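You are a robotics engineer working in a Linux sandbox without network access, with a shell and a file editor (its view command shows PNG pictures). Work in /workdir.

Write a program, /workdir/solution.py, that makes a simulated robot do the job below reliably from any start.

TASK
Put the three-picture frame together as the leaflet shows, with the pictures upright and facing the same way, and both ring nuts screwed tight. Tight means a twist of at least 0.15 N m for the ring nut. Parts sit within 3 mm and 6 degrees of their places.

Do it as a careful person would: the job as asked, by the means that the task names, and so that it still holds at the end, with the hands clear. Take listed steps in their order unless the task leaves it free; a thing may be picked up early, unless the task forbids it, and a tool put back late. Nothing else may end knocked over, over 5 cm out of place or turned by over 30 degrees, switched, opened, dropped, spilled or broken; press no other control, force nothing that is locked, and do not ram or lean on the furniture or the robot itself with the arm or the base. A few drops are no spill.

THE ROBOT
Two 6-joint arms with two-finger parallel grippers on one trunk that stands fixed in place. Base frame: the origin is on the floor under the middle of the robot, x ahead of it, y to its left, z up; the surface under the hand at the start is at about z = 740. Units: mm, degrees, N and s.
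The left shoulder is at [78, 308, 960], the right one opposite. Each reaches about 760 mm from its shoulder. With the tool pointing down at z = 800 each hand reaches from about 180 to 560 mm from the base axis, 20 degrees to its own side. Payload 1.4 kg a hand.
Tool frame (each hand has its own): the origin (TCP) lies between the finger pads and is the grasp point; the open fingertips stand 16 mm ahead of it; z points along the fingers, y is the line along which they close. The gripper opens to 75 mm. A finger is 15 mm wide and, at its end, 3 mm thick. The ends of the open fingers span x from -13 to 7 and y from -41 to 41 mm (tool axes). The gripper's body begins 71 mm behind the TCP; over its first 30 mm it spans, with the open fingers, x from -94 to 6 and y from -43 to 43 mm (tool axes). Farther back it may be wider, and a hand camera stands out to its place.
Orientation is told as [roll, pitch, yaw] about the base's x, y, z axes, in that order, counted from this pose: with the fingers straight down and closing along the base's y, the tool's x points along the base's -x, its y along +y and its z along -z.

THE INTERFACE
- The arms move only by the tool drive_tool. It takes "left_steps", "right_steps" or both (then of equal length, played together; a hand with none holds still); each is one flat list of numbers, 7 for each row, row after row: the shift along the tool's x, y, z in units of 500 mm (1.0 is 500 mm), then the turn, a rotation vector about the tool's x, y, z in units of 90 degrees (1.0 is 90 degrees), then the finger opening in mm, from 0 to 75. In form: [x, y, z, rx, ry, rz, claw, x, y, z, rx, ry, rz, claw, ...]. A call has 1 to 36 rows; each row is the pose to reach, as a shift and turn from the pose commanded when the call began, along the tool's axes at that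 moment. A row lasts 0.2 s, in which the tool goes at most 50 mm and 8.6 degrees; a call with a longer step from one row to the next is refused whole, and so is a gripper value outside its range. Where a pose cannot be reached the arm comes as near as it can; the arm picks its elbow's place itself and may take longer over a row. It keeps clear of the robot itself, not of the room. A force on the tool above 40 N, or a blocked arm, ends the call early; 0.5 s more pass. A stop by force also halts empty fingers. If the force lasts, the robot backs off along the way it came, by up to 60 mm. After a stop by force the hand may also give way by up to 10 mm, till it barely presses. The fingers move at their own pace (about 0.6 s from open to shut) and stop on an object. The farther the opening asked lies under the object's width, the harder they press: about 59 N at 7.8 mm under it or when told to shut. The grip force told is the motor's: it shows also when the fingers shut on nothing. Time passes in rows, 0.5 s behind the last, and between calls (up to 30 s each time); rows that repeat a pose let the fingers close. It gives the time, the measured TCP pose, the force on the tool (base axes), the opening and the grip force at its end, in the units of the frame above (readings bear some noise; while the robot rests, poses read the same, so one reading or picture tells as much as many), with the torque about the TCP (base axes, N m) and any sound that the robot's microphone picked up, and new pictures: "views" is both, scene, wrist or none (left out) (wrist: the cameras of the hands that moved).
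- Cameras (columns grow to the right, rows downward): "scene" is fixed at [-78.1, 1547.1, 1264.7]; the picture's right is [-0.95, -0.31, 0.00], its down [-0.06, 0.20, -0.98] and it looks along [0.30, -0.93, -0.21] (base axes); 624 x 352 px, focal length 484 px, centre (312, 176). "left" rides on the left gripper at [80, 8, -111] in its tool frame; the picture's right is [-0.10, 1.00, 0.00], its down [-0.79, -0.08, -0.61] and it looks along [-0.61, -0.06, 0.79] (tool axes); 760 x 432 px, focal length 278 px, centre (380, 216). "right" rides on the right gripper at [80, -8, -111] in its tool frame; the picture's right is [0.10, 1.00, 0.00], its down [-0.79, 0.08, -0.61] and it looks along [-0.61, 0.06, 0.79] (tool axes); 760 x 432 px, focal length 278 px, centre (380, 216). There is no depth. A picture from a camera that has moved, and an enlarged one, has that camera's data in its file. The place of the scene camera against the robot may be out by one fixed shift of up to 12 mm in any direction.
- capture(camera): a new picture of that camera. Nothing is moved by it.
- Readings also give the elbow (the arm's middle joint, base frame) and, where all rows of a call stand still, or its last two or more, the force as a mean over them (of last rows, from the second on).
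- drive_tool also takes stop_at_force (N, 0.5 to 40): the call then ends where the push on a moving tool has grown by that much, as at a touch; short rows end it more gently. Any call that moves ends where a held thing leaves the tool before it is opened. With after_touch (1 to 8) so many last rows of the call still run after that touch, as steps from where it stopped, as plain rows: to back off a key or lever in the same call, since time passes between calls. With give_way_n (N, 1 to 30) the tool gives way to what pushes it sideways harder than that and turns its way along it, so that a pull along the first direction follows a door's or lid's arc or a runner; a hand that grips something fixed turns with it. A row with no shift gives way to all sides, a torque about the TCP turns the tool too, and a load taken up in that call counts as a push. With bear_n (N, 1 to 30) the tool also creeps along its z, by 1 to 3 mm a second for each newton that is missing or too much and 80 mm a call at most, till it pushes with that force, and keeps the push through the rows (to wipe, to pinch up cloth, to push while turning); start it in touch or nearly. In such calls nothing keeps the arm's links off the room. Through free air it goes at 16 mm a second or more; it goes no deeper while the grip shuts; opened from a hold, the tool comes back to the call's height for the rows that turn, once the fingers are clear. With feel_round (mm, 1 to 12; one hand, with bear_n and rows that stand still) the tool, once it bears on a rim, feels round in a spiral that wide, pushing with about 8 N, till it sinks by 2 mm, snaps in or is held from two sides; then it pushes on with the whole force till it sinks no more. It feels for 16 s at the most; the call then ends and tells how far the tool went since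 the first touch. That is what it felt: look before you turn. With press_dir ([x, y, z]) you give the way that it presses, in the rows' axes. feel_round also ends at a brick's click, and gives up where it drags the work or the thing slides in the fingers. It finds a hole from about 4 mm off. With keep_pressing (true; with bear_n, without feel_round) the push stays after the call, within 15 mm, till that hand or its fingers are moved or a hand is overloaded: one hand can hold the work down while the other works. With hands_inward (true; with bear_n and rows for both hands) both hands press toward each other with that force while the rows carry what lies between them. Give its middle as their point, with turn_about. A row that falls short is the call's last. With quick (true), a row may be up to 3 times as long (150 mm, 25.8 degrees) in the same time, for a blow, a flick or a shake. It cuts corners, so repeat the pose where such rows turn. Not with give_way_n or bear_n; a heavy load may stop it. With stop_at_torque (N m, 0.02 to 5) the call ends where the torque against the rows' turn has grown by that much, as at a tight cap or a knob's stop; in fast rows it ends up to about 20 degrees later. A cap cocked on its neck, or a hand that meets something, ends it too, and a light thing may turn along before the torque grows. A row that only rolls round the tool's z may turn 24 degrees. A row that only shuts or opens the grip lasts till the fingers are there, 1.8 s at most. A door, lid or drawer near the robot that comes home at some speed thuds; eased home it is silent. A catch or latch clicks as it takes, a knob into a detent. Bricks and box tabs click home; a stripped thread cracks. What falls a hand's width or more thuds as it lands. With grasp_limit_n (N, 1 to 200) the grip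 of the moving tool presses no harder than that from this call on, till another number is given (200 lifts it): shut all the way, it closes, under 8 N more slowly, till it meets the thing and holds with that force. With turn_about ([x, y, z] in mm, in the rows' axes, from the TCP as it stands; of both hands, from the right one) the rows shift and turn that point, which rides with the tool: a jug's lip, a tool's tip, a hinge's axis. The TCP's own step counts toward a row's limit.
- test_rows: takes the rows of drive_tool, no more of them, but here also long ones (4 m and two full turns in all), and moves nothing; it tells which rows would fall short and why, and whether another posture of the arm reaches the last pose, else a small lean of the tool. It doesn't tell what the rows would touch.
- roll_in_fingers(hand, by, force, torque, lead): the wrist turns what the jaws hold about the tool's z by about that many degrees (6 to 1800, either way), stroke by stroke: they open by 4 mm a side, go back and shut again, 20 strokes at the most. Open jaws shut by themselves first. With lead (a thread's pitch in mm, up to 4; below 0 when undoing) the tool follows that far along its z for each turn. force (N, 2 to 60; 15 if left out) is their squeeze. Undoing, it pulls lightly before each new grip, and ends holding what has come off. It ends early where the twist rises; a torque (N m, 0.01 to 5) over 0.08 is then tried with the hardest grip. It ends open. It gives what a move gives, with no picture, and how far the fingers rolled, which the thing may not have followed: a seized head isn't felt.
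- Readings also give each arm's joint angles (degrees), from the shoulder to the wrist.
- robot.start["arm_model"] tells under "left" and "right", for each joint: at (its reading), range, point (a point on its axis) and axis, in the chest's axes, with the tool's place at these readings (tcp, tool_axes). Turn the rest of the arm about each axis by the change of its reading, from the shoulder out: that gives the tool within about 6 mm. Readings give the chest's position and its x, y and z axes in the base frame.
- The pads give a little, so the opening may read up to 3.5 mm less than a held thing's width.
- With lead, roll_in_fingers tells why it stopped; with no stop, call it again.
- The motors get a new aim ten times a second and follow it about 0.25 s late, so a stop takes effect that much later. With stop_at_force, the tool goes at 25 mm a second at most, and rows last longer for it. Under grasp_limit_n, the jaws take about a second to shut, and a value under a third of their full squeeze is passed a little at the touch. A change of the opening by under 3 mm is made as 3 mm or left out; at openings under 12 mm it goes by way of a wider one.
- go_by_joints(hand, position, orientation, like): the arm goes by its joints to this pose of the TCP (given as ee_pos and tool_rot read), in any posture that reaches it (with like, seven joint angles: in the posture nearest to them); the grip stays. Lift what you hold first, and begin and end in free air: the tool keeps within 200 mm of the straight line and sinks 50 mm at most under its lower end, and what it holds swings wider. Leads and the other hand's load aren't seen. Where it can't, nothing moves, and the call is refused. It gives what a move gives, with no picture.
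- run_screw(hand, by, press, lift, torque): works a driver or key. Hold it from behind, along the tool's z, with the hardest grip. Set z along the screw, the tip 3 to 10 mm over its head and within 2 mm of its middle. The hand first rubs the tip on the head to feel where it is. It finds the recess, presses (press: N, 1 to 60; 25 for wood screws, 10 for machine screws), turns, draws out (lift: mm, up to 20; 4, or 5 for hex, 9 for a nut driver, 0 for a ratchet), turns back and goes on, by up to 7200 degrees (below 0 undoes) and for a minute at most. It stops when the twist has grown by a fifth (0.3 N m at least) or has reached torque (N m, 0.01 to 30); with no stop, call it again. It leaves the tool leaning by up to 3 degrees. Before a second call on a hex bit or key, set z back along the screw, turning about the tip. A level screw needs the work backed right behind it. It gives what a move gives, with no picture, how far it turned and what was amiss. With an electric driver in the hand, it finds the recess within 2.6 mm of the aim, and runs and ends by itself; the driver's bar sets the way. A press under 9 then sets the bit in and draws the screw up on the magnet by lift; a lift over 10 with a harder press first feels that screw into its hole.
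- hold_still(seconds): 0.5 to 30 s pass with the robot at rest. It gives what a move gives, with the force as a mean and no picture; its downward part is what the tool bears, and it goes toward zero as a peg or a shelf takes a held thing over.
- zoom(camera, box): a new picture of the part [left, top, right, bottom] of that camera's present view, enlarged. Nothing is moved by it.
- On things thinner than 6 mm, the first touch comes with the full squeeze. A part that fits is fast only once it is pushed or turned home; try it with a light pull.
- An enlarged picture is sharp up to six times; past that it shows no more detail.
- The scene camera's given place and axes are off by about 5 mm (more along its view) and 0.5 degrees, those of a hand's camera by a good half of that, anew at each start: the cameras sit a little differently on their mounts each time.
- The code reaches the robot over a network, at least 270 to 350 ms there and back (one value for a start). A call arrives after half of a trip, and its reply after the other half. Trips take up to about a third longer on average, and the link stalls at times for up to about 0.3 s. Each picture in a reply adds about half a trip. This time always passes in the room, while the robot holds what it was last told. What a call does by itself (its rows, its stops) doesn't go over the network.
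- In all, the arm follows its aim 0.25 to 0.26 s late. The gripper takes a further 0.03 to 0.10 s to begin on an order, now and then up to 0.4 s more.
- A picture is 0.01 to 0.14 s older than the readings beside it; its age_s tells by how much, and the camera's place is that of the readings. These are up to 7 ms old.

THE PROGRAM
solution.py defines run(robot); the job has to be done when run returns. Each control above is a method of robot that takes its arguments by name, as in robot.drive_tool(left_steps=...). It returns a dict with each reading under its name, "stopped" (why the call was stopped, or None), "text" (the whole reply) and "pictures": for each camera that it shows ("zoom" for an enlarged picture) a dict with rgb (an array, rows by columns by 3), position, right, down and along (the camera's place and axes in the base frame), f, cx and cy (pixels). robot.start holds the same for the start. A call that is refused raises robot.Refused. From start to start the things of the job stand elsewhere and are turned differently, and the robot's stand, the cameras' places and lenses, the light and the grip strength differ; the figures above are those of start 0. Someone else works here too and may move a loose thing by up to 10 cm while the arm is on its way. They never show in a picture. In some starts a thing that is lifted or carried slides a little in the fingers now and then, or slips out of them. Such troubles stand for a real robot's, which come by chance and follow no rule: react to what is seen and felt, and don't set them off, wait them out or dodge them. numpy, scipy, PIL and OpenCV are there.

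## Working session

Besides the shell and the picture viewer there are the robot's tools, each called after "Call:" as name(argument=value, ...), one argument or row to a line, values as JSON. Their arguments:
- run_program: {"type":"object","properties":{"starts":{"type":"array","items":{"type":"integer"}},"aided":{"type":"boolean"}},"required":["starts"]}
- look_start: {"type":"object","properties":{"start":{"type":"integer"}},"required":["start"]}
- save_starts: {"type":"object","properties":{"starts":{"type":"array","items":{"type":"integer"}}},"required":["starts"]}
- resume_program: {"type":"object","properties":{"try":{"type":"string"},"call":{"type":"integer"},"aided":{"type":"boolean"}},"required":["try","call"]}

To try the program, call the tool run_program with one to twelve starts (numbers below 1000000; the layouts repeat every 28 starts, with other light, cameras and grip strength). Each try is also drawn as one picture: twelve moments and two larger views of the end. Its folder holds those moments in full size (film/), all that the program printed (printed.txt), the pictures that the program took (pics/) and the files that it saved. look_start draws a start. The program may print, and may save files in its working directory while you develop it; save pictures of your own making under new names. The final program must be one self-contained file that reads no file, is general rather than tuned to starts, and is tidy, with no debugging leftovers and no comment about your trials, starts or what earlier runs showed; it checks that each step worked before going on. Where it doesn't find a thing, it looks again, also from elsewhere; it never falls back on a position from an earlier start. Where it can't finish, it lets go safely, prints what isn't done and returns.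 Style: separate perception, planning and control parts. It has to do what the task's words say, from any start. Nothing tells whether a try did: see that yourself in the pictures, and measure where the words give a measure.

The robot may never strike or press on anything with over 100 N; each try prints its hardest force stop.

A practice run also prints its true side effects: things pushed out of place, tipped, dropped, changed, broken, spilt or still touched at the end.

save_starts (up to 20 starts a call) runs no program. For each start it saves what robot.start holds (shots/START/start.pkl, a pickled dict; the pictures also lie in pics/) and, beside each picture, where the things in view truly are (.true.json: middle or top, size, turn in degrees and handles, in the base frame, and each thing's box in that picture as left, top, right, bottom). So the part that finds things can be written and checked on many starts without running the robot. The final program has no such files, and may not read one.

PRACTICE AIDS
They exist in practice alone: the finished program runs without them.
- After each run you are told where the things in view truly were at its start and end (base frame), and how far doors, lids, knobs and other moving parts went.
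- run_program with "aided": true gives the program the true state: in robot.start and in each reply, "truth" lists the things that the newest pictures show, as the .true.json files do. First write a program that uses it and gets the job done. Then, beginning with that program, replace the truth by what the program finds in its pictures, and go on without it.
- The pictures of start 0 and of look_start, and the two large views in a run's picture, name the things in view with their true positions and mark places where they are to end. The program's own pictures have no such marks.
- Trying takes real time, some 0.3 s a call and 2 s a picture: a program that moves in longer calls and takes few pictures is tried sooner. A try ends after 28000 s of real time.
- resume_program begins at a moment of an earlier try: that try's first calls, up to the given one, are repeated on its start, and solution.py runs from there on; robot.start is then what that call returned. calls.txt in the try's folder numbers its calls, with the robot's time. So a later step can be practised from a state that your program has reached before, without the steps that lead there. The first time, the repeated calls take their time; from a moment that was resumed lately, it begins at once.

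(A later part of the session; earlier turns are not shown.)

```bash
cd /workdir; cat src/p85_survey.py src/p99_run.py; sed -n 1,200p src/p90_job.py
```

```text
# ======================================================================================================================
# Control: taking stock of the table
# ======================================================================================================================

class Surveyor(Worker):
    """Looks over the table, from one outlook after another, till all things of the job are on the map."""
    STOCK = {FOOT: 1, LEAFLET: 1, HEAD: 1, POST: 4, CARD: 3, TRAY: 2, NUT: 2}
    # For the left hand, and mirrored for the right one: the TCP's place, its forward lean and its yaw.
    OUTLOOKS = (((330, 90, 1010, 18, -10), (300, 340, 1020, 12, 0), (350, 280, 1000, 28, 0)),
                ((420, 200, 960, 15, -20), (280, 430, 980, 25, -15), (430, 300, 960, 20, 0)),
                ((270, 200, 990, 0, 0), (360, 20, 980, 10, -25), (300, 480, 1000, 10, 20), (400, 420, 980, 30, 10)))

    def every(self, kind):
        return [thing for thing in self.world.things if thing.kind is kind]

    def missing(self):
        return [kind for kind, count in self.STOCK.items() if len(self.every(kind)) < count]

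    def loose(self, kind):
        """The things of a kind that are not yet part of the frame."""
        return [thing for thing in self.every(kind) if not isinstance(thing.carrier, Thing)]

    def survey(self):
        """Forgets what stands on the table, apart from the frame, and finds it anew."""
        for thing in [thing for thing in self.world.things if thing.carrier is None and thing.kind is not FOOT]:
            self.world.remove(thing)
        self.shunned = self.shunned[-6:]
        for outlooks in self.OUTLOOKS:
            for hand in self.hands:
                for x, y, z, lean, yaw in outlooks:
                    if self.missing() or outlooks is self.OUTLOOKS[0]:
                        side = -SENSE[hand.side]
                        self.go(hand, joints_for(hand.side, shift(x, side * y, z) @ turn(2, side * yaw) @ turn(1, -lean) @ FINGERS_DOWN))
                        self.scan(hand)
                self.park(hand)
        for thing in [thing for thing in self.world.things if thing.kind in (POST, CARD, HEAD) and thing.carrier is None]:
            self.world.rests(thing, (0, 0, 0), self.floor_under(thing), 0.5)
        for tray in self.every(TRAY):
            for y in (-40, 50) * bool(tray.pose[1, 3] > 0):
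                self.world.add(PEG, turn(2, 180 * (tray.pose[0, 0] < 0)) @ shift(70, y, 5), 1e-4 * np.eye(6), tray)

    def floor_under(self, thing):
        return TABLE + 5 * any(np.all(np.abs(apply(inv(tray.pose), thing.pose[:3, 3])[:2]) < (160, 100)) for tray in self.every(TRAY))

    def inspect(self, thing):
        """Finds a small thing anew from close by, along with what is around it."""
        point = apply(thing.pose, thing.kind.middle)
        hand = self.left if point[1] > 0 else self.right
        self.park(self.other(hand))
        self.go(hand, self.planner.viewpoint(hand, point, 260, room=40))
        self.world.remove(thing)
        self.scan(hand)
        if thing.kind in self.missing():
            raise Trouble(f"the {thing.kind.name} is not where it was")
        return self.every(thing.kind)[-1]

    def scan(self, hand):
        """Checks the large things that are known in the hand's whole picture, and looks for the missing ones."""
        shot = self.eyes[hand].shoot()
        for kind in (FOOT, HEAD, POST, TRAY, LEAFLET):
            for thing in self.every(kind):
                if np.linalg.norm(thing.pose[:3, 3] - hand.camera[:3, 3]) < Overview.RANGE:
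                    self.eyes[hand].fit(shot, thing)
        overview = Overview(shot, hand.camera)
        for kind in self.missing():
            tried = []
            while kind in self.missing() and len(tried) < 8:
                ground = self.guess(hand, overview, kind, tried)
                if ground is None:
                    break
                tried.append(ground)
                self.discover(hand, kind, ground)

    def guess(self, hand, overview, kind, tried):
        """The likeliest place for a thing that is neither tried nor taken by a known thing."""
        back = inv(hand.camera)
        blockers = self.world.blockers(hand)[:2] + [(back @ thing.pose, thing.kind.bounds, 3.0) for thing in self.world.things if thing.kind is not TRAY]
        taken = tried + [thing.pose for thing in self.every(kind) if kind is TRAY]
        return overview.guess(CLUES[kind], hand.camera, blockers, taken)

    def suppose(self, hand, kind, ground, rest):
        """Puts a thing on the map as it was glimpsed, with the collar or the stand that it comes in."""
        clue, lever = CLUES[kind], adjoint(inv(rest))
        thing = self.world.add(kind, ground @ rest, lever @ spread(1000, 1000, clue.give, clue.sway, clue.sway, 300) @ lever.T)
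        self.world.glimpsed(thing, hand, 1.3 * clue.step, clue.spin)
        if kind in (POST, CARD):
            self.world.add(COLLAR if kind is POST else STAND, np.eye(4), 1e-4 * np.eye(6), thing)
        return thing

    def discover(self, hand, kind, ground):
        """Looks closely at a place where a thing may be, and keeps the thing on the map if its outline is there."""
        eye, clue, fits = self.eyes[hand], CLUES[kind], []
        shot = eye.shoot(np.concatenate([apply(ground @ rest, corners_of(box)) for rest in clue.rests for box in kind.bounds]), 12)
        for rest in clue.rests:
            thing = self.suppose(hand, kind, ground, rest)
            fits.append(eye.trial(shot, thing))
            self.world.remove(thing)
        fit, rest = max(zip(fits, clue.rests), key=lambda pair: pair[0].found * pair[0].support * pair[0].pieces / (pair[0].pieces + 10))
        note_discovery(hand, kind, shot, ground, fit, fits, hand.camera @ fit.seen @ inv(rest), self.world.blockers(hand))
        if fit.found and fit.support > clue.support and fit.pieces >= clue.pieces:
            turned = yaw_of(inv(ground) @ hand.camera @ fit.seen @ inv(rest))
            thing = self.suppose(hand, kind, ground @ turn(2, turned), rest)
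            self.world.saw(thing, hand, fit, kind.shape.error)
            if kind is CARD:
                thing.hue = art_hue(shot, fit.seen)


def run(robot):
    job = Assembly(robot)
    steps = job.steps()
    while steps and job.attempt(steps[0][1]):
        step_done(job, steps[0][0])
        steps.pop(0)
    job.leave()
    print("Not done: " + "; ".join(name for name, _ in steps) + "." if steps else "The frame is put together.")
# ======================================================================================================================
# The job
# ======================================================================================================================

PICTURE_PLACES = {"flower": 81.1, "elephant": 0.0, "fish": -81.1}
TURNING_FORCE = 30
TIGHT_READING = 0.45


class Assembly(Surveyor):
    """The steps of the leaflet."""

    def __init__(self, robot):
        super().__init__(robot)
        self.foot, self.standing, self.nuts, self.pictures = None, {}, {}, dict(PICTURE_PLACES)

    def steps(self):
        """What is to be done, in order. The first nut waits just over the head rail, so that it does not lever the
        rail's other end up."""
        return [("finding the parts", self.take_stock),
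                *[(f"post {k + 1}", partial(self.set_post, SOCKETS[socket])) for k, socket in enumerate((1, 0, 2, 3))],
                *[(f"picture {k + 1}", self.set_card) for k in range(3)],
                ("the head rail", self.set_head),
                ("putting on the right ring nut", partial(self.set_nut, -ROD)),
                ("running down the right ring nut", partial(self.screw, -ROD, False)),
                ("putting on the left ring nut", partial(self.set_nut, ROD)),
                ("tightening the left ring nut", partial(self.screw, ROD, True)),
                ("tightening the right ring nut", partial(self.screw, -ROD, True)),
                ("checking the left ring nut", partial(self.screw, ROD, True))]

    def attempt(self, step):
        """Does a step, and starts it again after trouble; tells whether it was done."""
        for count in range(5):
            try:
                if count:
                    self.recover(keep=count % 2)
                step()
                return True
            except Trouble as trouble:
                print(f"Trouble: {trouble}.")
                note('TROUBLE c%d' % CALLS[0], trouble); on_trouble(self)
        return False

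    def recover(self, keep):
        """Brings the hands clear and the map up to date. With `keep`, what is still in the fingers stays there."""
        thing = self.held()
        if thing and thing.carrier.opening < self.move.grip.width - 9:
            self.world.remove(thing)
            thing = None
        for hand in self.hands:
            if not thing or thing.carrier is not hand:
                self.arms[hand].set_jaws(np.clip(hand.opening + 15, 40, WIDEST) if self.arms[hand].jaws < 20 else self.arms[hand].jaws, grasp_limit_n=200)
            self.world.jolted(hand)
            self.draw_clear(hand)
        if thing and keep:
            return self.check_hold(thing)
        if thing:
            self.put_away(thing)
        for hand in self.hands:
            self.park(hand)
        if self.foot:
            self.survey()

    def put_away(self, thing):
        """Puts a held thing down on a free spot, or else where it was taken."""
        hand, grip = thing.carrier, self.move.grip._replace(tool=inv(thing.place))
        spots = self.spots(thing, LYING if tilt_of(self.home) > 45 else np.eye(4)) if thing.kind in (POST, NUT) else []
        costs = [self.planner.effort(hand, spot, [grip], [thing])[0] for spot in spots]
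        self.put_down(thing, [*spots, self.home][np.argmin([*costs, 3.0])], grip.opening)

    def leave(self):
        """Lets go of everything and takes the hands out of the way."""
        for _ in range(2):
            try:
                thing = self.held()
                for hand in self.hands:
                    if self.arms[hand].jaws < 20 and not (thing and thing.carrier is hand):
                        self.arms[hand].set_jaws(60)
                    self.draw_clear(hand)
                if thing:
                    self.put_away(thing)
                for hand in self.hands:
                    self.park(hand)
                return
            except Trouble as trouble:
                print(f"Trouble: {trouble}.")

    def part(self, kind):
        """The loose things of a kind; only the one in the fingers if there is one."""
        things = self.loose(kind)
        if not things:
            raise Trouble(f"no {kind.name} is to be seen")
        return [thing for thing in things if thing.carrier] or things

    def take_stock(self):
        for hand in self.hands:
            self.park(hand)
            self.calibrate(hand)
        self.survey()
        if not self.every(FOOT):
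            raise Trouble("the foot rail is not to be seen")
        foot = self.every(FOOT)[0]
        for hand in self.hands:
            for slant in (0.7, 0.1):
                side = SENSE[hand.side]
                self.go(hand, self.planner.viewpoint(hand, foot.pose[:3, 3] - (0, 60 * side, 0), 260, np.array([0.5, slant * side, -1])))
                self.eyes[hand].fit(self.eyes[hand].shoot(), foot)
            self.park(hand)
        self.foot = foot
        report(self)

    def spots(self, thing, rest):
        """Free places, near the holder and in the trays, where a thing may be put down to take it anew."""
        places = [self.foot.pose @ shift(x, y, TABLE - RAIL_TOP) for x, y in ((-105, -70), (-105, 0), (-105, 70), (110, 0))]
        places += [tray.pose @ shift(x, y, 5) for tray in self.every(TRAY) if tray.pose[1, 3] > 0 for x, y in ((20, 5), (110, 5))]
        free = self.planner.clearance(stack(places), np.array([(0, 0, 36, 32.0)]), [thing]) > 0
        return [place @ turn(2, yaw) @ rest for place in stack(places)[free] for yaw in range(0, 360, 45)]

    def bumped(self, hand):
        """After a touch on the frame, which has some play in its holder."""
        self.world.jolted(hand)
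        self.world.loosen(self.foot, spread(0.4, 0.5, 0.1, 0.03, 0.2, 0.1))

    def set_post(self, y):
        foot, grips = self.foot, post_grips()
        seats = [foot.pose @ shift(0, y, -SOCKET_DEPTH) @ stack([np.eye(4), shift(z=20) @ turn(1, 6)]) @ turn(2, yaw) for yaw in (0, 180)]
        loose = self.part(POST)
        costs = [self.planner.next_move(post, grips, seats, (), self.shunned).cost for post in loose]
        post = loose[np.argmin(np.minimum(costs, 2) + [np.linalg.norm(post.pose[:3, 3] - seats[0][0, :3, 3]) / 1000 for post in loose])]
        move = self.fetch(post, grips, seats, self.spots(post, np.eye(4)))
        hand, facing = move.hand, turn(2, 0 if (inv(foot.pose) @ move.place)[0, 0] > 0 else 180)
        seat = shift(0, y, -SOCKET_DEPTH) @ facing
        side = -np.sign(y) if abs(y) > 100 else SENSE[hand.side]
        corner = np.array([10, 9 * side, 0])
        stroke = [shift(dx, y + side * dy, height) @ pose(corner) @ turn(1, tilt) @ turn(0, -side * tilt) @ pose(-corner) @ facing
                  for dx, dy, height, tilt in ((-3, -3, 0, 6), (0, 4, -5.5, 6), (0, 3, -9, 3), (0, 1, -13, 0), (0, 0, -13, 0))]

        def look():
            self.check_hold(post, foot, also=apply(foot.pose, [(0, y - 30, 0), (0, y + 30, 0)]))

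        self.carry(post, foot.pose @ shift(z=28) @ stroke[0])
        self.eyes[hand].fit(self.eyes[hand].shoot(), foot)
        for _ in range(5):
            self.peck(post, foot, stroke[0], apply(facing, [corner]), look, (1.3, 1.3), 4.5)
            self.lower(post, foot, stroke[1:], apply(facing, corner))
            self.bumped(hand)
            look()
            note('  seen', offset(foot.pose @ seat, post.pose))
            if offset(foot.pose @ seat, post.pose)[2] < 3.5:
                break
            self.arms[hand].glide(shift(z=22) @ hand.pose, pace=8, learn=0)
        else:
            raise Trouble("the post does not go into its socket")
        self.let_go(post, move.grip.opening, foot)
        self.look(hand, post, foot)
        note('POST', y, offset(foot.pose @ seat, post.pose), truth_of('grooved post', post.pose[:3, 3] + (0, 0, 43)))
        self.world.put(post, seat, spread(0.25, 0.25, 0.1, 0.1, 0.1, 1.0), foot)
        self.standing[y] = post

    def sway(self, post):
        """Posts stand loosely in their sockets; one that is touched may lean."""
        upright = next(shift(0, y, -SOCKET_DEPTH) for y, other in self.standing.items() if other is post)
        self.world.put(post, upright @ turn(2, 0 if post.place[0, 0] > 0 else 180), spread(0.25, 0.25, 0.1, 2.5, 2.5, 1.0), self.foot)

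    def set_card(self):
        """Sets the nearest picture where the leaflet has it."""
        card = min(self.part(CARD), key=lambda card: card.pose[0, 3])
        name = min(self.pictures, key=lambda name: abs(wrap(card.hue - ART_HUES[name])))
        foot, top, y = self.foot, 86 - SOCKET_DEPTH, self.pictures[name]
        posts = [self.standing[s] for s in SOCKETS if abs(s - y) < 45]
        hand = self.fetch(card, card_grips(), [foot.pose @ shift(0, y, np.array([32, top + 20]))]).hand
        corners = np.array([(0, -35, 0), (0, 35, 0)], float)

        def look():
            self.check_hold(card, *posts, also=apply(foot.pose, [(0, y - 50, top - 25), (0, y + 50, top - 25)]))

        def in_grooves():
            for post in posts:
                self.sway(post)
            look()
            gaps = []
            for post in posts:
                edge = apply(inv(post.pose) @ card.pose, [(0, 35 * np.sign(post.place[1, 3] - y), z) for z in (0, 70)])
                gaps.append(edge[0] + (edge[1] - edge[0]) * (86 - edge[0, 2]) / (edge[1, 2] - edge[0, 2]))
                gaps[-1][2] = edge[0, 2] - 86
            note('  grooves', *gaps, *[offset(foot.pose, p.pose @ turn(2, 0 if p.place[0, 0] > 0 else 180))[3:5] for p in posts])
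            return np.all(np.abs(gaps)[:, :2] < (2.5, 7.8)) and np.max(np.array(gaps)[:, 2]) < -1.5

        self.carry(card, foot.pose @ shift(0, y, top + 28))
        shot = self.eyes[hand].shoot()
        for body in (foot, *posts):
            self.eyes[hand].fit(shot, body)
        for _ in range(8):
            look()
            a, b = (apply(inv(foot.pose) @ post.pose, (0, 0, 86)) for post in posts)
            mouth = shift(*(a + b)[:2] / 2, top) @ turn(2, np.degrees(np.arctan2(a[0] - b[0], b[1] - a[1])))
            note('  mouth', a, b)
            self.peck(card, foot, mouth, corners, look, (0.5, 0.4), 4.5)
            if in_grooves():
                self.lower(card, foot, [shift(0, y, top - 16)])
```

```bash
cd /workdir; sed -n 200,380p src/p90_job.py; cat src/dev_base.py src/dev_truth.py src/dev_full.py; cat nt; cat src/off.py
```

```text
                self.lower(card, foot, [shift(0, y, top - 16)])
                if in_grooves():
                    break
            self.lower(card, foot, [shift(0, y, top + 20)], pace=8)
        else:
            raise Trouble("the picture does not go into the grooves")
        self.arms[hand].glide(foot.pose @ shift(0, y, 33) @ inv(card.place), pace=5, learn=0)
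        note('card in', offset(foot.pose @ shift(0, y, 0), card.pose))
        del self.pictures[name]
        self.let_go(card, WIDEST, foot)
        self.world.put(card, shift(0, y, 0), spread(0.6, 0.6, 3, 0.3, 0.5, 0.7), foot)
        for post in posts:
            self.sway(post)
        self.look(hand, card, foot, *posts)
        note('CARD', y, offset(foot.pose @ shift(0, y, 0), card.pose), *[offset(foot.pose, p.pose @ turn(2, 0 if p.place[0, 0] > 0 else 180))[3:5] for p in posts])

    def set_head(self):
        foot, head = self.foot, self.part(HEAD)[0]
        move = self.fetch(head, head_grips(), [foot.pose @ shift(z=np.array([70, 120])) @ turn(2, yaw) for yaw in (0, 180)])
        hand, facing = move.hand, turn(2, 0 if (inv(foot.pose) @ move.place)[0, 0] > 0 else 180)
        watcher, holes = self.other(hand), np.array([(0, -ROD, 0), (0, ROD, 0)])
        eye = self.eyes[watcher]

        def look():
            for points in (np.r_[apply(head.pose, head.kind.balls[:, :3]), apply(foot.pose, holes)], *apply(foot.pose, holes[:, None] + [(0, 0, 55), (0, 0, 125)])):
                shot = eye.shoot(points, 15)
                for body in (foot, head):
                    eye.fit(shot, body)

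        def heights():
            self.bumped(hand)
            look()
            note('  ends', *(apply(inv(foot.pose) @ head.pose @ facing, holes) - holes))
            return apply(inv(foot.pose) @ head.pose, holes)[:, 2]

        self.carry(head, foot.pose @ shift(z=ROD_TOP + 25) @ facing)
        self.check_hold(head, foot)
        for wanted in ((0.6, 0.8, -0.7), (1, 0.25, -0.35)):
            self.go(watcher, self.planner.viewpoint(watcher, apply(foot.pose, (0, -30 * SENSE[watcher.side], 70)), 270, np.array(wanted) * (1, SENSE[watcher.side], 1)))
            look()
        for _ in range(6):
            self.peck(head, foot, shift(z=ROD_TOP) @ facing, holes, look, (0.9, 0.7), 9)
            if heights().max() < ROD_TOP - 4:
                break
            self.lower(head, foot, [shift(z=ROD_TOP + 20) @ facing], pace=8)
        else:
            raise Trouble("the head rail does not go onto the rods")
        for dx, dy in ((0, 0), (-2, 0), (2, 0), (0, 3), (0, -3), (-2, 3), (-2, -3), (2, 3), (2, -3)):
            self.lower(head, foot, [shift(dx, dy, z) @ facing for z in (82, 65)])
            if heights().max() < 72.5:
                break
        else:
            raise Trouble("the head rail does not go onto the posts")
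        self.let_go(head, move.grip.opening, foot)
        heights()
        self.park(watcher)

    def set_nut(self, y):
        """Slips a nut over the tip of a rod, as far as the thread, where it stays by itself."""
        nut = min(self.part(NUT), key=lambda nut: nut.pose[0, 3])
        if nut.carrier is None:
            nut = self.inspect(nut)
        foot, top, lying = self.foot, shift(0, y, ROD_TOP), tilt_of(nut.pose) > 45
        goals = [foot.pose @ top @ shift(z=np.array([-5, 12])) @ turn(2, yaw) for yaw in range(0, 360, 20)]
        move = self.fetch(nut, lying_nut_grips() if lying else standing_nut_grips(), goals, self.spots(nut, LYING if lying else np.eye(4)))
        hand, watcher, mouth = move.hand, self.other(move.hand), shift(z=5) @ inv(foot.pose) @ move.place
        frame = [foot, *self.every(HEAD)]

        def look():
            around = apply(foot.pose, [(0, y - 20, 55), (0, y + 20, 55)])
            self.check_hold(nut, *frame, also=around)
            self.look(watcher, nut, *frame, also=around)

        def sunk():
            self.bumped(hand)
            look()
            note('  nut at', offset(foot.pose @ mouth, nut.pose))
            miss = (inv(foot.pose @ top) @ nut.pose)[:3, 3]
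            return np.hypot(*miss[:2]), -miss[2]

        self.carry(nut, foot.pose @ shift(z=25) @ mouth)
        tip = apply(foot.pose, top[:3, 3])
        across = unit(np.cross(tip - hand.camera[:3, 3], EZ))
        self.go(watcher, self.planner.viewpoint(watcher, tip, 230, np.array([across, -across]) - 0.35 * EZ, 15))
        note('views', unit(tip - hand.camera[:3, 3]), unit(tip - watcher.camera[:3, 3]), np.linalg.norm(tip - watcher.camera[:3, 3]), 'q', hand.joints)
        for eye in self.eyes.values():
            shot = eye.shoot()
            for body in frame:
                eye.fit(shot, body)
        for _ in range(6):
            rate = self.peck(nut, foot, mouth, np.zeros((1, 3)), look, (0.6, 0.6), 5)
            aside, depth = sunk()
            for _ in range(3):
                if depth < 3.8 and aside < 1 + 0.6 * depth:
                    self.arms[hand].dip(3.5 * rate)
                    aside, depth = sunk()
            if aside < 3.5 and 3.0 < depth < 7.0:
                break
            self.lower(nut, foot, [shift(z=16) @ mouth])
        else:
            raise Trouble("the ring nut does not go onto the rod")
        self.let_go(nut, move.grip.opening, foot)
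        self.world.put(nut, shift(0, y, THREAD_START) @ turn(2, yaw_of(nut.place)), spread(0.2, 0.2, 1, 2, 2, 10), foot)
        if not (self.look(watcher, nut, *frame) | self.look(hand, nut, *frame)):
            self.world.remove(nut)
            raise Trouble("the ring nut has not stayed on the rod")
        self.nuts[y] = nut
        note('NUT ON', nut.place[:3, 3], truth_of('ring nut', nut.pose[:3, 3]))
        self.park(watcher)

    def best_swing(self, nut):
        """The hand, the grip and the yaws, clockwise, of the longest easy stroke about a nut's axis."""
        axis, yaws, options = pose(nut.pose[:3, 3]), np.arange(270.0, -271, -5), []
        for hand, lean in itertools.product(self.hands, (10, 15, 20, 25, 30, 35)):
            tools = shift(z=np.array([3.0, -8]))[:, None] @ axis @ turn(2, yaws) @ turning_grip(0, lean).tool
            easy = yaws[strain(hand.joints_for(tools)).max(0) < 0.4]
            for run in np.split(easy, np.flatnonzero(np.diff(easy) < -5) + 1):
                options.append((min(len(run) * 5, 185) - 2.5 * lean, hand, turning_grip(0, lean), run[max(0, len(run) - 37) // 2:][:37]))
        return max(options, key=lambda option: option[0])[1:]

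    def screw(self, y, tighten):
        """Runs a nut down stroke by stroke, till it is just over the head rail or, with `tighten`, till it is tight."""
        foot, nut = self.foot, self.nuts[y]
        hand, grip, yaws = self.best_swing(nut)
        arm, twist = self.arms[hand], 0.0
        note('swing', hand.side, yaws[0], yaws[-1], 180 - tilt_of(grip.tool))

        def tools(yaws):
            return foot.pose @ shift(0, y, nut.place[2, 3]) @ turn(2, yaws) @ grip.tool

        def swing(yaws, learn=0.0):
            return arm.follow(hand.joints_for(tools(yaws)), learn)[hand.side + "_moment"][2]

        def look(turned=0.0):
            for doubt in (spread(0.2, 0.2, 0.4, 0.5, 0.5, 5 + abs(turned) / 6), spread(0.3, 0.3, 2, 2, 2, 50)):
                self.world.put(nut, shift(0, y, nut.place[2, 3] + turned * THREAD_PITCH / 360) @ turn(2, yaw_of(nut.place) + turned), doubt, foot)
                if self.look(hand, nut, foot, *self.every(HEAD), also=apply(foot.pose, [(0, y - 20, 70), (0, y + 20, 70)])):
                    note('  nut z %.2f' % nut.place[2, 3], 'yaw %.1f' % yaw_of(nut.place), truth_of('ring nut', nut.pose[:3, 3]), truth_of('head rail', nut.pose[:3, 3]))
                    return
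                turned = 0.0
            raise Trouble("the ring nut is not seen on its rod")

        self.park(self.other(hand))
        arm.set_jaws(grip.opening, 1, grasp_limit_n=TURNING_FORCE)
        middle = len(yaws) // 2
        self.go(hand, hand.joints_for(tools(yaws[middle]) @ shift(z=-45)))
        for back in (15, 0):
            look()
            arm.glide(tools(yaws[middle]) @ shift(z=-back), learn=0.7)
        swing(yaws[middle::-1], 0.4)
        look()
        for _ in range(45):
            free = yaws[yaws >= yaws[0] - (nut.place[2, 3] - HEAD_TOP - 0.8) / THREAD_PITCH * 360]
            if len(free) < 8 and not tighten:
                break
            arm.set_jaws(0)
            done = max(len(free), 1)
            try:
                if done > 1:
                    swing(free)
            except Trouble:
                pass
            while tighten and done < len(yaws) and twist < TIGHT_READING:
                twist = swing(yaws[done:done + 2])
                note('    twist', yaws[done], twist, hand.opening)
                done = min(done + 2, len(yaws))
            arm.set_jaws(grip.opening)
            self.bumped(hand)
            look(yaws[done - 1] - yaws[0])
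            if twist >= TIGHT_READING:
                break
            swing(yaws[done - 1::-1], 0.4)
        else:
            raise Trouble("the ring nut does not run down its rod")
        arm.glide(shift(z=45) @ hand.pose if np.isfinite(hand.joints_for(shift(z=45) @ hand.pose)).all() else hand.pose @ shift(z=-45), pace=10, learn=0)
        arm.set_jaws(grip.opening, 1, grasp_limit_n=200)


import pickle, traceback, time
np.set_printoptions(precision=2, suppress=True, linewidth=200)
VIEWS = []; NOTES = []
def note(*a):
    NOTES.append(' '.join(str(x) for x in a))
_fit = Eye.fit
def fit_logged(self, shot, body, shape=None, *a, **k):
    seen, _, doubt = self.world.expect(body, self.hand); bl = self.world.blockers(self.hand, body); t0 = time.process_time()
    f = _fit(self, shot, body, shape, *a, **k)
    name = 'fingers' if isinstance(body, Hand) else body.kind.name
    if not hasattr(shot, 'jpg'): shot.jpg = cv2.imencode('.jpg', shot.rgb[..., ::-1], [1, 97, cv2.IMWRITE_JPEG_SAMPLING_FACTOR, cv2.IMWRITE_JPEG_SAMPLING_FACTOR_444])[1]
    VIEWS.append(dict(jpg=shot.jpg, f=shot.f, cx=shot.centre[0] + .5, cy=shot.centre[1] + .5, name=name, side=self.hand.side, expected=seen, doubt=doubt, blockers=bl,
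                      seen=f.seen, support=f.support, found=f.found, opening=self.hand.opening, camera=self.hand.camera, reading=self.hand.reading.copy(), call=CALLS[0]))
    note('  v%d' % (len(VIEWS) - 1), self.hand.side[0], name, 'z%.1f' % (shot.f / 278), 'sup %.2f' % f.support, f.pieces, '' if f.found else 'LOST', offset(seen, f.seen), 'sd', np.sqrt(np.diag(doubt)).round(1), '%.1fs' % (time.process_time() - t0))
    return f
Eye.fit = fit_logged
CALLS = [0]; TRUTH = {}
_call = Link.call
def call_logged(self, control, **k):
    CALLS[0] += 1
    r = _call(self, control, **k)
    if r.get('truth'): TRUTH['last'] = r['truth']
    if r.get('stopped'): note('STOP', CALLS[0], r['stopped'][:110])
    for key in r:
        if not key.startswith(('left_', 'right_', 'chest', 'time', 'text', 'truth', 'pictures', 'stopped')) and 'allow' not in key and key != 'taken' and control != 'zoom': note('KEY', CALLS[0], key, str(r[key])[:150])
    return r
Link.call = call_logged
def dump():
    pickle.dump(VIEWS, open('views.pkl', 'wb')); open('notes.txt', 'w').write('\n'.join(NOTES) + '\n')
def truths(robot):
    T = {}
    for t in robot.start['truth']: T.setdefault(t['name'], []).append(t)
    return T
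def true_pose(t, kind, sign=1):
    return pose(t['centre']) @ turn(2, t['yaw'] + 90) @ turn(1, sign * t['tilt']) @ pose(-kind.middle)
LOG = []
_send = Arm.send
def send_logged(self, poses, jaws=None, **options):
    r = _send(self, poses, jaws, **options); s = self.side
    LOG.append(dict(call=CALLS[0], side=s, cmd=self.commanded.copy(), q=self.hand.reading.copy(), F=r[s + '_force'], M=r[s + '_moment'], w=r[s + '_grip_width'], g=r[s + '_gripper_force'], t=r['time']))
    return r
Arm.send = send_logged
_dump = dump
def dump():
    _dump(); pickle.dump(LOG, open('log.pkl', 'wb'))
np.set_printoptions(formatter={'float_kind': lambda x: '%.2f' % x})
def note(*a): NOTES.append(' '.join('%.2f' % x if isinstance(x, float) else str(x) for x in a))
def truth_survey(w):
    seen = {}
    for h in w.hands: w.park(h); w.calibrate(h)
    for h in w.hands:
        for x, y in ((450, 260), (520, 60)):
            w.go(h, w.planner.viewpoint(h, np.array([x, -SENSE[h.side] * y, 750.]), 400, room=150)); w.eyes[h].shoot()
            for t in TRUTH['last']: seen[t['name'], tuple(t['centre'])] = t
        w.park(h)
    W = w.world; w.posts, w.nuts, w.cards, w.trays = [], [], {}, []
    for (n, c), t in seen.items():
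        if n == 'foot rail': w.foot = W.add(FOOT, shift(c[0], c[1], RAIL_TOP), spread(2, 2, .3, .1, .1, .5))
        flat = spread(2, 2, .3, .3, .3, 3)
        if n == 'grooved post': w.posts.append(W.add(POST, true_pose(t, POST), flat)); W.add(COLLAR, np.eye(4), 1e-4 * np.eye(6), w.posts[-1])
        if n.endswith('picture'): w.cards[n.split()[1]] = o = W.add(CARD, true_pose(t, CARD), flat); W.add(STAND, np.eye(4), 1e-4 * np.eye(6), o)
        if n == 'head rail': w.head = W.add(HEAD, true_pose(t, HEAD) @ turn(2, 0), flat)
        if n == 'ring nut': w.nuts.append(W.add(NUT, true_pose(t, NUT, -1) @ turn(2, 180), spread([2] * 3, [4] * 3)))
        if n.endswith('tray'): w.trays.append(W.add(TRAY, shift(c[0], c[1], TABLE) @ turn(2, t['yaw'] + 90), np.eye(6)))
        if n == 'frame post tray':
            for y in (-40, 50): W.add(PEG, shift(70, y, 5), np.eye(6), w.trays[-1])
        if n == 'picture frame leaflet': W.add(Kind('leaflet', None, [((-70, -215, 0), (70, 215, 270))]), shift(c[0], c[1], TABLE) @ turn(2, t['yaw'] + 90), np.eye(6))
def truth_of(name, near):
    c = [t for t in TRUTH.get('last', []) if t['name'] == name]
    t = min(c, key=lambda t: np.linalg.norm(np.array(t['centre']) - near)) if c else None
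    return t and (t['centre'], t['yaw'], t['tilt'])
import copy
class _P(pickle.Pickler):
    def persistent_id(self, o):
        if isinstance(o, Kind): return ('kind', o.name, o.bounds)
        if o is ROBOT[0]: return ('robot',)
        if isinstance(o, type) and globals().get(o.__name__) is o: return ('class', o.__name__)
class _U(pickle.Unpickler):
    def persistent_load(self, p):
        if p[0] == 'robot': return ROBOT[0]
        if p[0] == 'class': return globals()[p[1]]
        return next((k for k in globals().values() if isinstance(k, Kind) and k.name == p[1]), None) or Kind(p[1], None, p[2])
ROBOT = [None]
def checkpoint(w, name):
    ROBOT[0] = w.link.robot; note('CHECKPOINT', name, 'call', CALLS[0])
    with open(name + '.pkl', 'wb') as f: _P(f).dump((w, CALLS[0]))
def restore(robot, blob):
    import io, base64, zlib
    ROBOT[0] = robot; w, CALLS[0] = _U(io.BytesIO(zlib.decompress(base64.b64decode(blob)))).load(); return w
SCORE = [0]
NAMES = {'foot rail': 'foot rail', 'leaflet': 'leaflet', 'tray': 'tray', 'head rail': 'head rail', 'post': 'grooved post', 'picture': ' picture', 'ring nut': 'ring nut'}
def note_discovery(hand, kind, shot, ground, fit, fits, seen, blockers):
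    shot.jpg = cv2.imencode('.jpg', shot.rgb[..., ::-1], [1, 97, cv2.IMWRITE_JPEG_SAMPLING_FACTOR, cv2.IMWRITE_JPEG_SAMPLING_FACTOR_444])[1]
    VIEWS.append(dict(jpg=shot.jpg, f=shot.f, cx=shot.centre[0] + .5, cy=shot.centre[1] + .5, name=kind.name, side=hand.side, expected=inv(hand.camera) @ ground @ CLUES[kind].rests[0], doubt=np.eye(6), blockers=blockers,
                      seen=fit.seen, support=fit.support, found=True, opening=hand.opening, camera=hand.camera, reading=hand.reading.copy(), call=CALLS[0], ground=ground))
    tr = [t for t in TRUTH.get('last', []) if t['name'].endswith(NAMES[kind.name])]
    t = min(tr, key=lambda t: np.hypot(*(ground[:2, 3] - t['centre'][:2]))) if tr else None
    note('D v%d' % (len(VIEWS) - 1), hand.side[0], kind.name, 'score %.2f' % SCORE[0], '' if fit.found else 'LOST', 'sup', np.sort([f.support for f in fits])[::-1][:3], fit.pieces, 'at %d,%d' % tuple(ground[:2, 3]),
         'tilt %.0f' % tilt_of(seen), 'dz %.0f' % (seen[2, 3] - ground[2, 3]), 'true %.0f' % np.hypot(*(ground[:2, 3] - t['centre'][:2])) if t else '')
ALL = {}
_call2 = Link.call
def call_truth(self, control, **k):
    r = _call2(self, control, **k)
    for t in r.get('truth') or []: ALL[t['name'], tuple(t['centre'])] = t
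    return r
Link.call = call_truth
def report(w):
    for th in w.world.things:
        if th.kind.name in NAMES:
            c = apply(th.pose, th.kind.middle); tr = [t for t in ALL.values() if t['name'].endswith(NAMES[th.kind.name])]
            t = min(tr, key=lambda t: np.hypot(*(c[:2] - t['centre'][:2]))) if tr else None
            if t: note('R', th.kind.name, c - t['centre'], 'yaw %.0f' % wrap(yaw_of(th.pose) - t['yaw'] - 90, 180), 'tilt %.0f/%d' % (tilt_of(th.pose), t['tilt']), t['name'][:14] if th.kind is CARD else '', '%.0f' % th.hue if th.kind is CARD else '')
            else: note('R', th.kind.name, c, yaw_of(th.pose))
    note('R missing', [k.name for k in w.missing()])

_run = run
def step_done(job, name):
    note('DONE c%d' % CALLS[0], 't%d' % LOG[-1]['t'], name); checkpoint(job, 'c%d' % CALLS[0]); NOTES.pop(); dump_notes()
def on_trouble(job): pass
def dump_notes(): open('notes.txt', 'w').write('\n'.join(NOTES) + '\n')
def run(robot):
    try: _run(robot)
    except Exception: traceback.print_exc(); note('CRASH', traceback.format_exc()[-300:])
    finally: dump()
#!/bin/bash
for d in "$@"; do echo "== $d"; grep -v '^  v.*\] sd' runs/$d/notes.txt | cut -c1-${W:-130}; done
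import sys,pickle,glob
exec(''.join(open(f).read() for f in sorted(glob.glob('/workdir/src/p[0-9]*.py'))))
np.set_printoptions(precision=2,suppress=True,linewidth=200)
def load(d):
    V=pickle.load(open(d+'/views.pkl','rb'))
    for i,v in enumerate(V): v['i']=i; v['run']=d
    return V
def shot_of(v): return Shot(dict(rgb=cv2.imdecode(v['jpg'],1)[...,::-1],f=v['f'],cx=v['cx'],cy=v['cy']))
def shape_of(v):
    if v['name']=='fingers': return finger_shape(v['opening'])
    return next(k for k in globals().values() if isinstance(k,Kind) and k.name==v['name']).shape
def draw(shot,shape,seen,bl,img=None,col=(0,255,0)):
    if img is None: img=np.ascontiguousarray(shot.rgb).copy()
    for e in shot.project(apply(seen,visible_pieces(shape,seen,shot,bl,8)[0])):
        cv2.line(img,tuple(np.rint(e[0]*16).astype(int)),tuple(np.rint(e.mean(0)*16).astype(int)),col,1,cv2.LINE_AA,4)
    return img
def tile(ims,cols,name='view/a.png',scale=1):
    h=max(i.shape[0] for i in ims); w=max(i.shape[1] for i in ims)
    m=np.zeros((h*((len(ims)+cols-1)//cols),w*cols,3),np.uint8)
    for k,i in enumerate(ims): m[k//cols*h:k//cols*h+i.shape[0],k%cols*w:k%cols*w+i.shape[1]]=i
    cv2.imwrite(name,cv2.resize(m,None,fx=scale,fy=scale,interpolation=cv2.INTER_AREA)[...,::-1])
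def picture(V,i,expected=False,plain=False):
    v=V[i]; sh=shot_of(v); img=np.ascontiguousarray(sh.rgb).copy()
    for u in V:
        if u['call']==v['call'] and not plain:
            if expected: draw(sh,shape_of(u),u['expected'],u['blockers'],img,(255,0,255))
            draw(sh,shape_of(u),u['seen'],u['blockers'],img,(0,255,0) if u['found'] else (255,0,0))
    img=np.ascontiguousarray(img[::-1,::-1]); cv2.putText(img,'v%d'%i,(4,18),0,.6,(255,0,255),2); return img
def bundle(make,G,free,views,rounds=3,give=1.0,tight=0.3):
    G=dict(G); nf=len(free)
    for it in range(rounds):
        H=np.zeros((nf,nf)); b=np.zeros(nf); tot=[]; sup=[]
        for v in views:
            sh=make(G,v); shs=[make({**G,k:G[k]+1e-3},v) for k in free]
            shot=v.setdefault('shot',None) or shot_of(v); v['shot']=shot; S=v.get('spread',np.eye(6)*25)
            f=refine(sh,v['seen'],shot,v['blockers'],S,v.get('prior',v['seen']),(give,0.5)); v['seen']=seen=f.seen; sup.append(f.support); v['support']=f.support
            pc,ti=visible_pieces(sh,seen,shot,v['blockers'])
            if len(pc)<8: continue
            ends=shot.project(apply(seen,pc)); n=outward(ends); per=shot.f/apply(seen,pc.mean(1))[:,2]
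            wh,st=edge_candidates(shot,ends,ti,int(np.clip(2*np.median(per),3,30))); noise=np.hypot(.35,.08*per)
            w=st*np.exp(-.5*(wh/((5 if it<rounds-2 else 3)*noise[:,None]))**2); k=w.argmax(1); i=np.arange(len(k)); r=wh[i,k]; w=w[i,k]/noise**2
            J=np.zeros((len(r),nf+6)); J[:,-6:]=pixel_jacobian(shot,seen,pc.mean(1),n)
            for j,s2 in enumerate(shs):
                p2,_=visible_pieces(s2,seen,shot,v['blockers'])
                if len(p2)==len(pc): J[:,j]=np.clip(((shot.project(apply(seen,p2)).mean(1)-ends.mean(1))*n).sum(1)/1e-3,-30,30)
            tot.append(np.sqrt((w*r*r/per**2).sum()/w.sum()))
            A=J.T@(w[:,None]*J); c=J.T@(w*r); Si=np.linalg.inv(S); K=np.linalg.inv(A[-6:,-6:]+Si); c6=c[-6:]+Si@offset(seen,v.get('prior',seen))
            H+=A[:-6,:-6]-A[:-6,-6:]@K@A[-6:,:-6]; b+=c[:-6]-A[:-6,-6:]@K@c6
        H+=np.eye(nf)*tight; x=np.linalg.solve(H,b); sd=np.sqrt(np.diag(np.linalg.inv(H)))
        for j,k in enumerate(free): G[k]+=x[j]
        if it in(0,rounds-1): print('rms mm %.3f sup %.3f'%(np.mean(tot),np.mean(sup)),' '.join('%s=%.2f(%.2f)'%(k,G[k],sd[j]) for j,k in enumerate(free)))
    return G
if __name__=='__main__' and sys.argv[0].endswith('off.py'):
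    a=sys.argv[1:]; flags=[x for x in a if x[0]=='-']; a=[x for x in a if x[0]!='-']; V=load(a[0]); ids=[int(x) for x in a[1:]]
    tile([picture(V,i,'-e' in flags,'-p' in flags) for i in ids],1 if len(ids)==1 else 2 if len(ids)<=4 else 3,scale=1 if len(ids)==1 else 0.9 if len(ids)<=4 else 0.62)
```

View /workdir/start0/pics/000_scene.png

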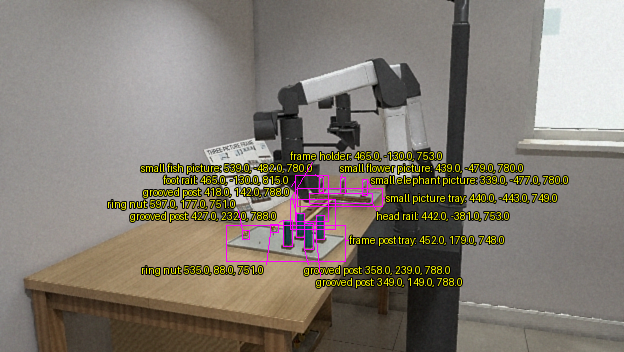

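```bash
cd /workdir; ls runs/030_start4 | head -30; ls dev; cat dev/honest.py; cat dev/lay.py; python3 dev/lay.py 2>/dev/null | head -40
```

```text
c125.pkl
c172.pkl
c213.pkl
c240.pkl
c272.pkl
c307.pkl
c349.pkl
c51.pkl
c88.pkl
calls.txt
film
film.png
log.pkl
notes.txt
pics
printed.txt
solution.py
views.pkl
arm0.py
big.py
body.py
comb.py
cue0.py
cue1.py
e1.py
e2.py
e3.py
e4.py
e5.py
headbias.py
honest.py
kin.py
lag.py
lay.py
nutplan.py
obs.pkl
off1.py
off2.py
off3.py
off4.py
p_fit.py
p_geom.py
pnp.pkl
pnp.txt
reach.py
sub.py
t1.py
t2.py
tr.py
import sys
exec(open('src/off.py').read().split("if __name__")[0])
for d,lo in (('runs/030_start2',1062),('runs/030_start17',480)):
    V=load(d); last=None; n=0
    for v,u in zip(V[lo:],V[lo+1:]):
        if v['name']=='foot rail' and u['name']=='head rail' and v['call']==u['call'] and v['found'] and u['found']:
            R=inv(v['seen'])@u['seen']
            if abs(R[2,3]-70)>5: continue
            key=inv(v['seen'])[:3,3]
            if last is not None and np.linalg.norm(key-last)<25: continue
            last=key; sh=shot_of(v); S=spread([6]*3,[3]*3)
            f=refine(FOOT.shape,v['seen'],sh,v['blockers'],S,v['seen'],(1.6,.8,.5,.5)); h=refine(HEAD.shape,u['seen'],sh,u['blockers'],S,u['seen'],(1.6,.8,.5,.5))
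            if min(f.pieces,h.pieces)<15: continue
            seat=shift(z=70.8)@turn(2,0 if R[0,0]>0 else 180); e=offset(seat,inv(f.seen)@h.seen); A=adjoint(inv(seat))
            Si=np.linalg.inv(S); C=A@np.linalg.inv(f.information/5+Si)@A.T+np.linalg.inv(h.information/5+Si)+spread(.35,.35,.1,.05,.3,.12)
            print(v['i'],v['side'][0],key.round(0),'z%.1f'%(v['f']/278),f.pieces,h.pieces,'%.2f %.2f'%(f.support,h.support),e,'sd',np.sqrt(np.diag(C)).round(1),'chi2 %.0f'%(e@np.linalg.solve(C,e)))
            n+=1
            if n>13: break
import json,glob,numpy as np
def layout(s):
    T={}
    for f in glob.glob(f'/workdir/shots/{s}/pics/*.true.json'):
        d=json.load(open(f)); d=d if isinstance(d,list) else d.get('things',d)
        for t in d: T[t['name'],tuple(t['centre'])]=t
    R={}
    for (n,c),t in T.items(): R.setdefault(n,[]).append(t)
    return R
if __name__=='__main__':
    for s in range(20):
        R=layout(s); f=lambda n:' '.join('%d,%d,%d/%d/%d'%(*t['centre'],t['yaw'],t.get('tilt',0)) for t in R.get(n,[]))
        print(s,'foot',f('foot rail'),'| tray',f('frame post tray'),'| nuts',f('ring nut'),'| head',f('head rail'))
0 foot 465,-130,815/-90/0 | tray 452,179,748/-96/0 | nuts 597,177,751/-161/105 535,88,751/-138/105 | head 442,-381,753/-2/0
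1 foot 465,-80,815/-90/0 | tray 457,258,748/-94/0 | nuts 551,104,746/113/105 606,214,753/155/92 | head 437,-356,753/5/0
2 foot 415,-130,815/-90/0 | tray 400,183,748/-92/0 | nuts 493,162,751/-165/105 527,235,751/62/105 | head 396,-397,753/6/0
3 foot  | tray 396,278,748/-75/0 | nuts 554,254,754/110/88 528,298,751/-66/105 | head 381,-351,753/-2/0
4 foot 515,-130,815/-90/0 | tray 473,179,748/-94/0 | nuts 589,131,751/-65/105 572,195,751/-30/105 | head 478,-401,753/-4/0
5 foot  | tray 439,279,748/-96/0 | nuts 540,260,751/-100/105 590,292,754/64/88 | head 449,-287,753/-2/0
6 foot  | tray 470,340,748/-90/0 | nuts 561,299,751/177/105 592,347,751/8/105 | head 526,-251,753/0/0
7 foot  | tray 500,190,748/-90/0 | nuts 570,240,763/-90/0 664,75,746/-66/102 | head 511,-402,753/0/0
8 foot 465,-80,815/-90/0 | tray 422,243,748/-92/0 | nuts 518,157,751/-115/105 651,279,746/24/105 | head 424,-333,753/-2/0
9 foot 415,-30,815/-90/0 | tray 419,332,748/-93/0 | nuts 551,329,751/168/105 576,135,746/167/105 | head 380,-290,753/4/0
10 foot 465,20,815/-90/0 | tray 452,353,748/-89/0 | nuts 562,218,746/-179/105 539,367,751/-123/105 | head 434,-250,753/3/0
11 foot  | tray 505,271,748/-89/0 | nuts 653,322,752/19/98 576,233,763/-89/0 | head 470,-294,753/6/0
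12 foot  | tray 489,237,748/-93/0 | nuts 622,204,751/82/105 637,62,746/117/105 | head 493,-378,753/0/0
13 foot 465,-80,815/-90/0 | tray 451,216,748/-88/0 | nuts 527,153,751/-43/105 537,216,751/41/105 | head 429,-328,753/0/0
14 foot 465,20,815/-90/0 | tray 442,361,748/-94/0 | nuts 514,356,751/161/105 633,201,746/7/105 | head 440,-244,753/4/0
15 foot  | tray 406,336,748/-92/0 | nuts 556,331,752/172/100 522,264,751/-16/105 | head 392,-259,753/7/0
16 foot  | tray 434,198,748/-99/0 | nuts 636,195,746/2/105 519,127,751/-53/105 | head 437,-410,753/5/0
17 foot 465,-30,815/-90/0 | tray 484,340,748/-88/0 | nuts 586,319,751/-14/105 572,265,751/77/105 | head 448,-297,753/3/0
18 foot 465,-80,815/-90/0 | tray 426,226,748/-94/0 | nuts 531,192,751/-121/105 560,275,751/39/105 | head 437,-344,753/3/0
19 foot  | tray 391,411,748/-98/0 | nuts 509,369,751/108/105 473,418,751/118/105 | head 404,-201,753/-4/0
```

```bash
cd /workdir; grep -h 'STOP' runs/*/notes.txt | sed 's/STOP [0-9]* //' | cut -c1-70 | sed 's/[0-9]\+/N/g' | sort | uniq -c | sort -rn | head; grep -l 'left the\|leaves\|slip' runs/*/notes.txt; for s in 2 4 17; do W=140 ./nt 030_start$s | grep 'ends\|PECK\|DONE' | awk '/picture 3/{f=1} f' | awk '/DONE.*head/{print; exit} {print}' | tail -9; done
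```

```text
      3 stopped in row N (left hand): the held thing left the tool; the comman
      3 stopped in row N (left hand): it sank and bears again, or is held from
      2 stopped in row N (right hand): it sank and bears again, or is held fro
      1 stopped in row N (right hand): the held thing left the tool; the comm
      1 stopped in row N (left hand): the held thing left the tool; the comma
runs/023_start4/notes.txt
runs/024_start4/notes.txt
runs/025_start4/notes.txt
runs/030_start2/notes.txt
  PECK c1057 [0.29 0.58 -2.43] [1.21 0.59 -0.15]
  ends [1.57 0.47 96.13] [1.17 0.45 93.65]
  PECK c1074 [-0.88 0.13 -3.97] [-0.36 0.15 -0.14]
  ends [-0.50 -0.13 96.10] [-0.15 -0.14 93.36]
  PECK c1087 [-1.30 -0.95 -12.03] [-1.43 -0.89 -6.06]
  ends [-1.35 -1.24 89.66] [0.13 -1.31 83.35]
  ends [0.16 -1.43 71.07] [1.65 -1.45 67.44]
  ends [-0.02 -1.66 71.06] [1.99 -1.69 67.08]
DONE c1100 t2100 the head rail
DONE c307 t607 picture 3
  PECK c336 [-1.20 -0.60 -9.58] [-0.93 -0.57 -5.77]
  ends [-0.54 -0.19 88.94] [-0.28 -0.23 84.76]
  ends [-0.04 0.65 67.48] [0.15 0.65 67.47]
  ends [1.24 0.02 68.68] [-5.32 -0.08 72.04]
DONE c349 t674 the head rail
  PECK c459 [1.20 -0.35 -9.38] [1.79 -0.20 -0.37]
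  ends [1.91 -0.01 96.13] [1.80 -0.20 85.91]
  PECK c475 [-0.44 0.70 -1.65] [2.25 0.77 4.06]
  ends [2.23 1.29 99.72] [-0.14 1.24 94.86]
  PECK c502 [0.04 -0.57 -6.86] [0.37 -0.56 -4.81]
  ends [0.33 -0.32 90.87] [1.08 -0.33 88.49]
  ends [0.48 -0.33 71.24] [1.76 -0.33 70.93]
  ends [0.26 -0.31 71.16] [2.00 -0.32 70.06]
DONE c515 t927 the head rail
```

```bash
cd /workdir; for s in 0 2 4 13 17; do echo "== $s"; W=140 ./nt 030_start$s | awk '/PECK/{n++} /^move/{m=m" "$2" "$3" "$4" "$5" "$6" "$7" "$8} /DONE/{print $0, "pecks", n, m; n=0; m=""}' | cut -c1-170; done; cat runs/030_start4/printed.txt | tail -5; head -c 600 runs/030_start4/calls.txt
```

```text
== 0
DONE c83 t233 finding the parts pecks  
DONE c137 t326 post 1 pecks 5  post 0.36 right lean 30 20.00 [454.37
DONE c175 t405 post 2 pecks 1  post 0.59 left lean 20 17.90 [350.79 post 0.13 right lean 0 20.00 [452.84
DONE c214 t486 post 3 pecks 1  post 0.46 left lean 20 17.90 [350.49 post 0.01 right lean 20 17.90 [455.02
DONE c236 t533 post 4 pecks 1  post 0.87 left lean 30 20.00 [456.44
DONE c269 t596 picture 1 pecks 1  picture 0.15 right lean 15 70.00 [454.22
DONE c303 t666 picture 2 pecks 1  picture 0.12 right lean 25 70.00 [456.28
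DONE c352 t770 picture 3 pecks 2  picture 0.12 right lean 25 70.00 [453.99
== 2
DONE c70 t169 finding the parts pecks  
DONE c127 t269 post 1 pecks 5  post 0.25 right lean 20 20.00 [412.92
DONE c472 t1009 post 2 pecks 22  post 0.48 right lean 30 20.00 [411.40 post 0.23 right lean 20 20.00 [408.74 post 0.13 right lean 0 20.00 [409.64
DONE c679 t1452 post 3 pecks 13  post 0.59 left lean 20 17.90 [305.25 post 0.01 right lean 10 17.90 [410.66 post 0.01 right lean 10 17.90 [405.28
DONE c717 t1526 post 4 pecks 2  post 0.86 left lean 20 20.00 [405.71
DONE c744 t1576 picture 1 pecks 1  picture 0.13 right lean 20 70.00 [405.12
DONE c768 t1616 picture 2 pecks 1  picture 0.11 right lean 25 70.00 [405.18
DONE c793 t1659 picture 3 pecks 1  picture 0.11 right lean 25 70.00 [403.17
DONE c1100 t2100 the head rail pecks 15  head rail 0.17 right lean 10 34.00 head rail 0.17 right lean 20 34.00
DONE c1160 t2215 putting on the right ring nut pecks 1  ring nut 1.02 left lean 105 16.00 ring nut 0.28 left lean 73 24.00
DONE c1248 t2504 running down the right ring nut pecks 0 
== 4
DONE c51 t110 finding the parts pecks  
DONE c88 t180 post 1 pecks 1  post 0.48 left lean 20 17.90 [405.40 post 0.02 right lean 20 17.90 [509.41
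DONE c125 t254 post 2 pecks 3  post 1.31 right lean 30 20.00 [509.22
DONE c172 t347 post 3 pecks 2  post 0.51 left lean 20 17.90 [403.74 post 0.06 right lean 30 17.90 [508.45
DONE c213 t429 post 4 pecks 1  post 2.05 left lean 10 17.90 [489.28 post 1.59 left lean 50 20.00 [509.40
DONE c240 t481 picture 1 pecks 1  picture 0.12 right lean 25 70.00 [507.80
DONE c272 t542 picture 2 pecks 1  picture 0.18 right lean 35 70.00 [509.90
DONE c307 t607 picture 3 pecks 1  picture 0.13 right lean 30 70.00 [509.00
DONE c349 t674 the head rail pecks 1  head rail 0.68 right lean 20 34.00
== 13
DONE c50 t107 finding the parts pecks  
DONE c106 t218 post 1 pecks 3  post 0.47 left lean 10 17.90 [361.39 post 0.01 right lean 20 17.90 [468.07
DONE c144 t294 post 2 pecks 1  post 0.80 left lean 10 17.90 [359.64 post 0.33 right lean 20 20.00 [467.56
DONE c205 t413 post 3 pecks 3  post 0.51 left lean 10 17.90 [359.53 post 0.06 right lean 30 17.90 [465.02
== 17
DONE c56 t115 finding the parts pecks  
DONE c85 t167 post 1 pecks 2  post 0.49 left lean 40 17.90 [468.62
DONE c131 t264 post 2 pecks 2  post 0.88 left lean 10 17.90 [360.33 post 0.42 right lean 30 20.00 [468.26
DONE c153 t308 post 3 pecks 1  post 0.47 left lean 30 20.00 [466.14
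DONE c176 t357 post 4 pecks 1  post 0.25 left lean 20 20.00 [464.61
DONE c224 t454 picture 1 pecks 2  picture 0.62 right lean 30 70.00 [467.12
DONE c305 t609 picture 2 pecks 2  picture 0.35 right lean 45 70.00 [465.56 picture 0.55 right lean 45 70.00 [465.41
DONE c338 t669 picture 3 pecks 1  picture 0.12 right lean 25 70.00 [470.02
DONE c515 t927 the head rail pecks 7  head rail 0.95 right lean 20 34.00
DONE c622 t1112 putting on the right ring nut pecks 3  ring nut 0.99 left lean 120 16.00 ring nut 0.28 left lean 73 24.00
Trouble: the ring nut does not go onto the rod.
Trouble: the ring nut has not stayed on the rod.
Trouble: the ring nut is not where it was.
Trouble: the ring nut is not where it was.
Not done: putting on the right ring nut; running down the right ring nut; putting on the left ring nut; tightening the left ring nut; tightening the right ring nut; checking the left ring nut.
1 0.9 s go_by_joints
2 2.0 s go_by_joints
3 3.9 s drive_tool
4 5.5 s drive_tool
5 5.9 s zoom
6 8.1 s drive_tool
7 8.4 s zoom
8 11.5 s drive_tool
9 13.4 s drive_tool
10 13.7 s zoom
11 15.8 s drive_tool
12 16.2 s zoom
13 20.4 s drive_tool
14 20.7 s capture
15 22.5 s zoom
16 24.6 s zoom
17 28.6 s zoom
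18 30.0 s zoom
19 32.1 s zoom
20 34.2 s zoom
21 37.8 s zoom
22 40.1 s zoom
23 45.2 s drive_tool
24 45.6 s capture
25 46.8 s zoom
26 49.5 s zoom
27 52.8 s drive_tool
28 53.1 s capture
29 54.3 s zoom
30 58.7 s drive_tool
31 62.6 s drive_tool
32 62.9 s capture
33 65.0 s zoom
34 70.3 s drive_tool
35 70.
```

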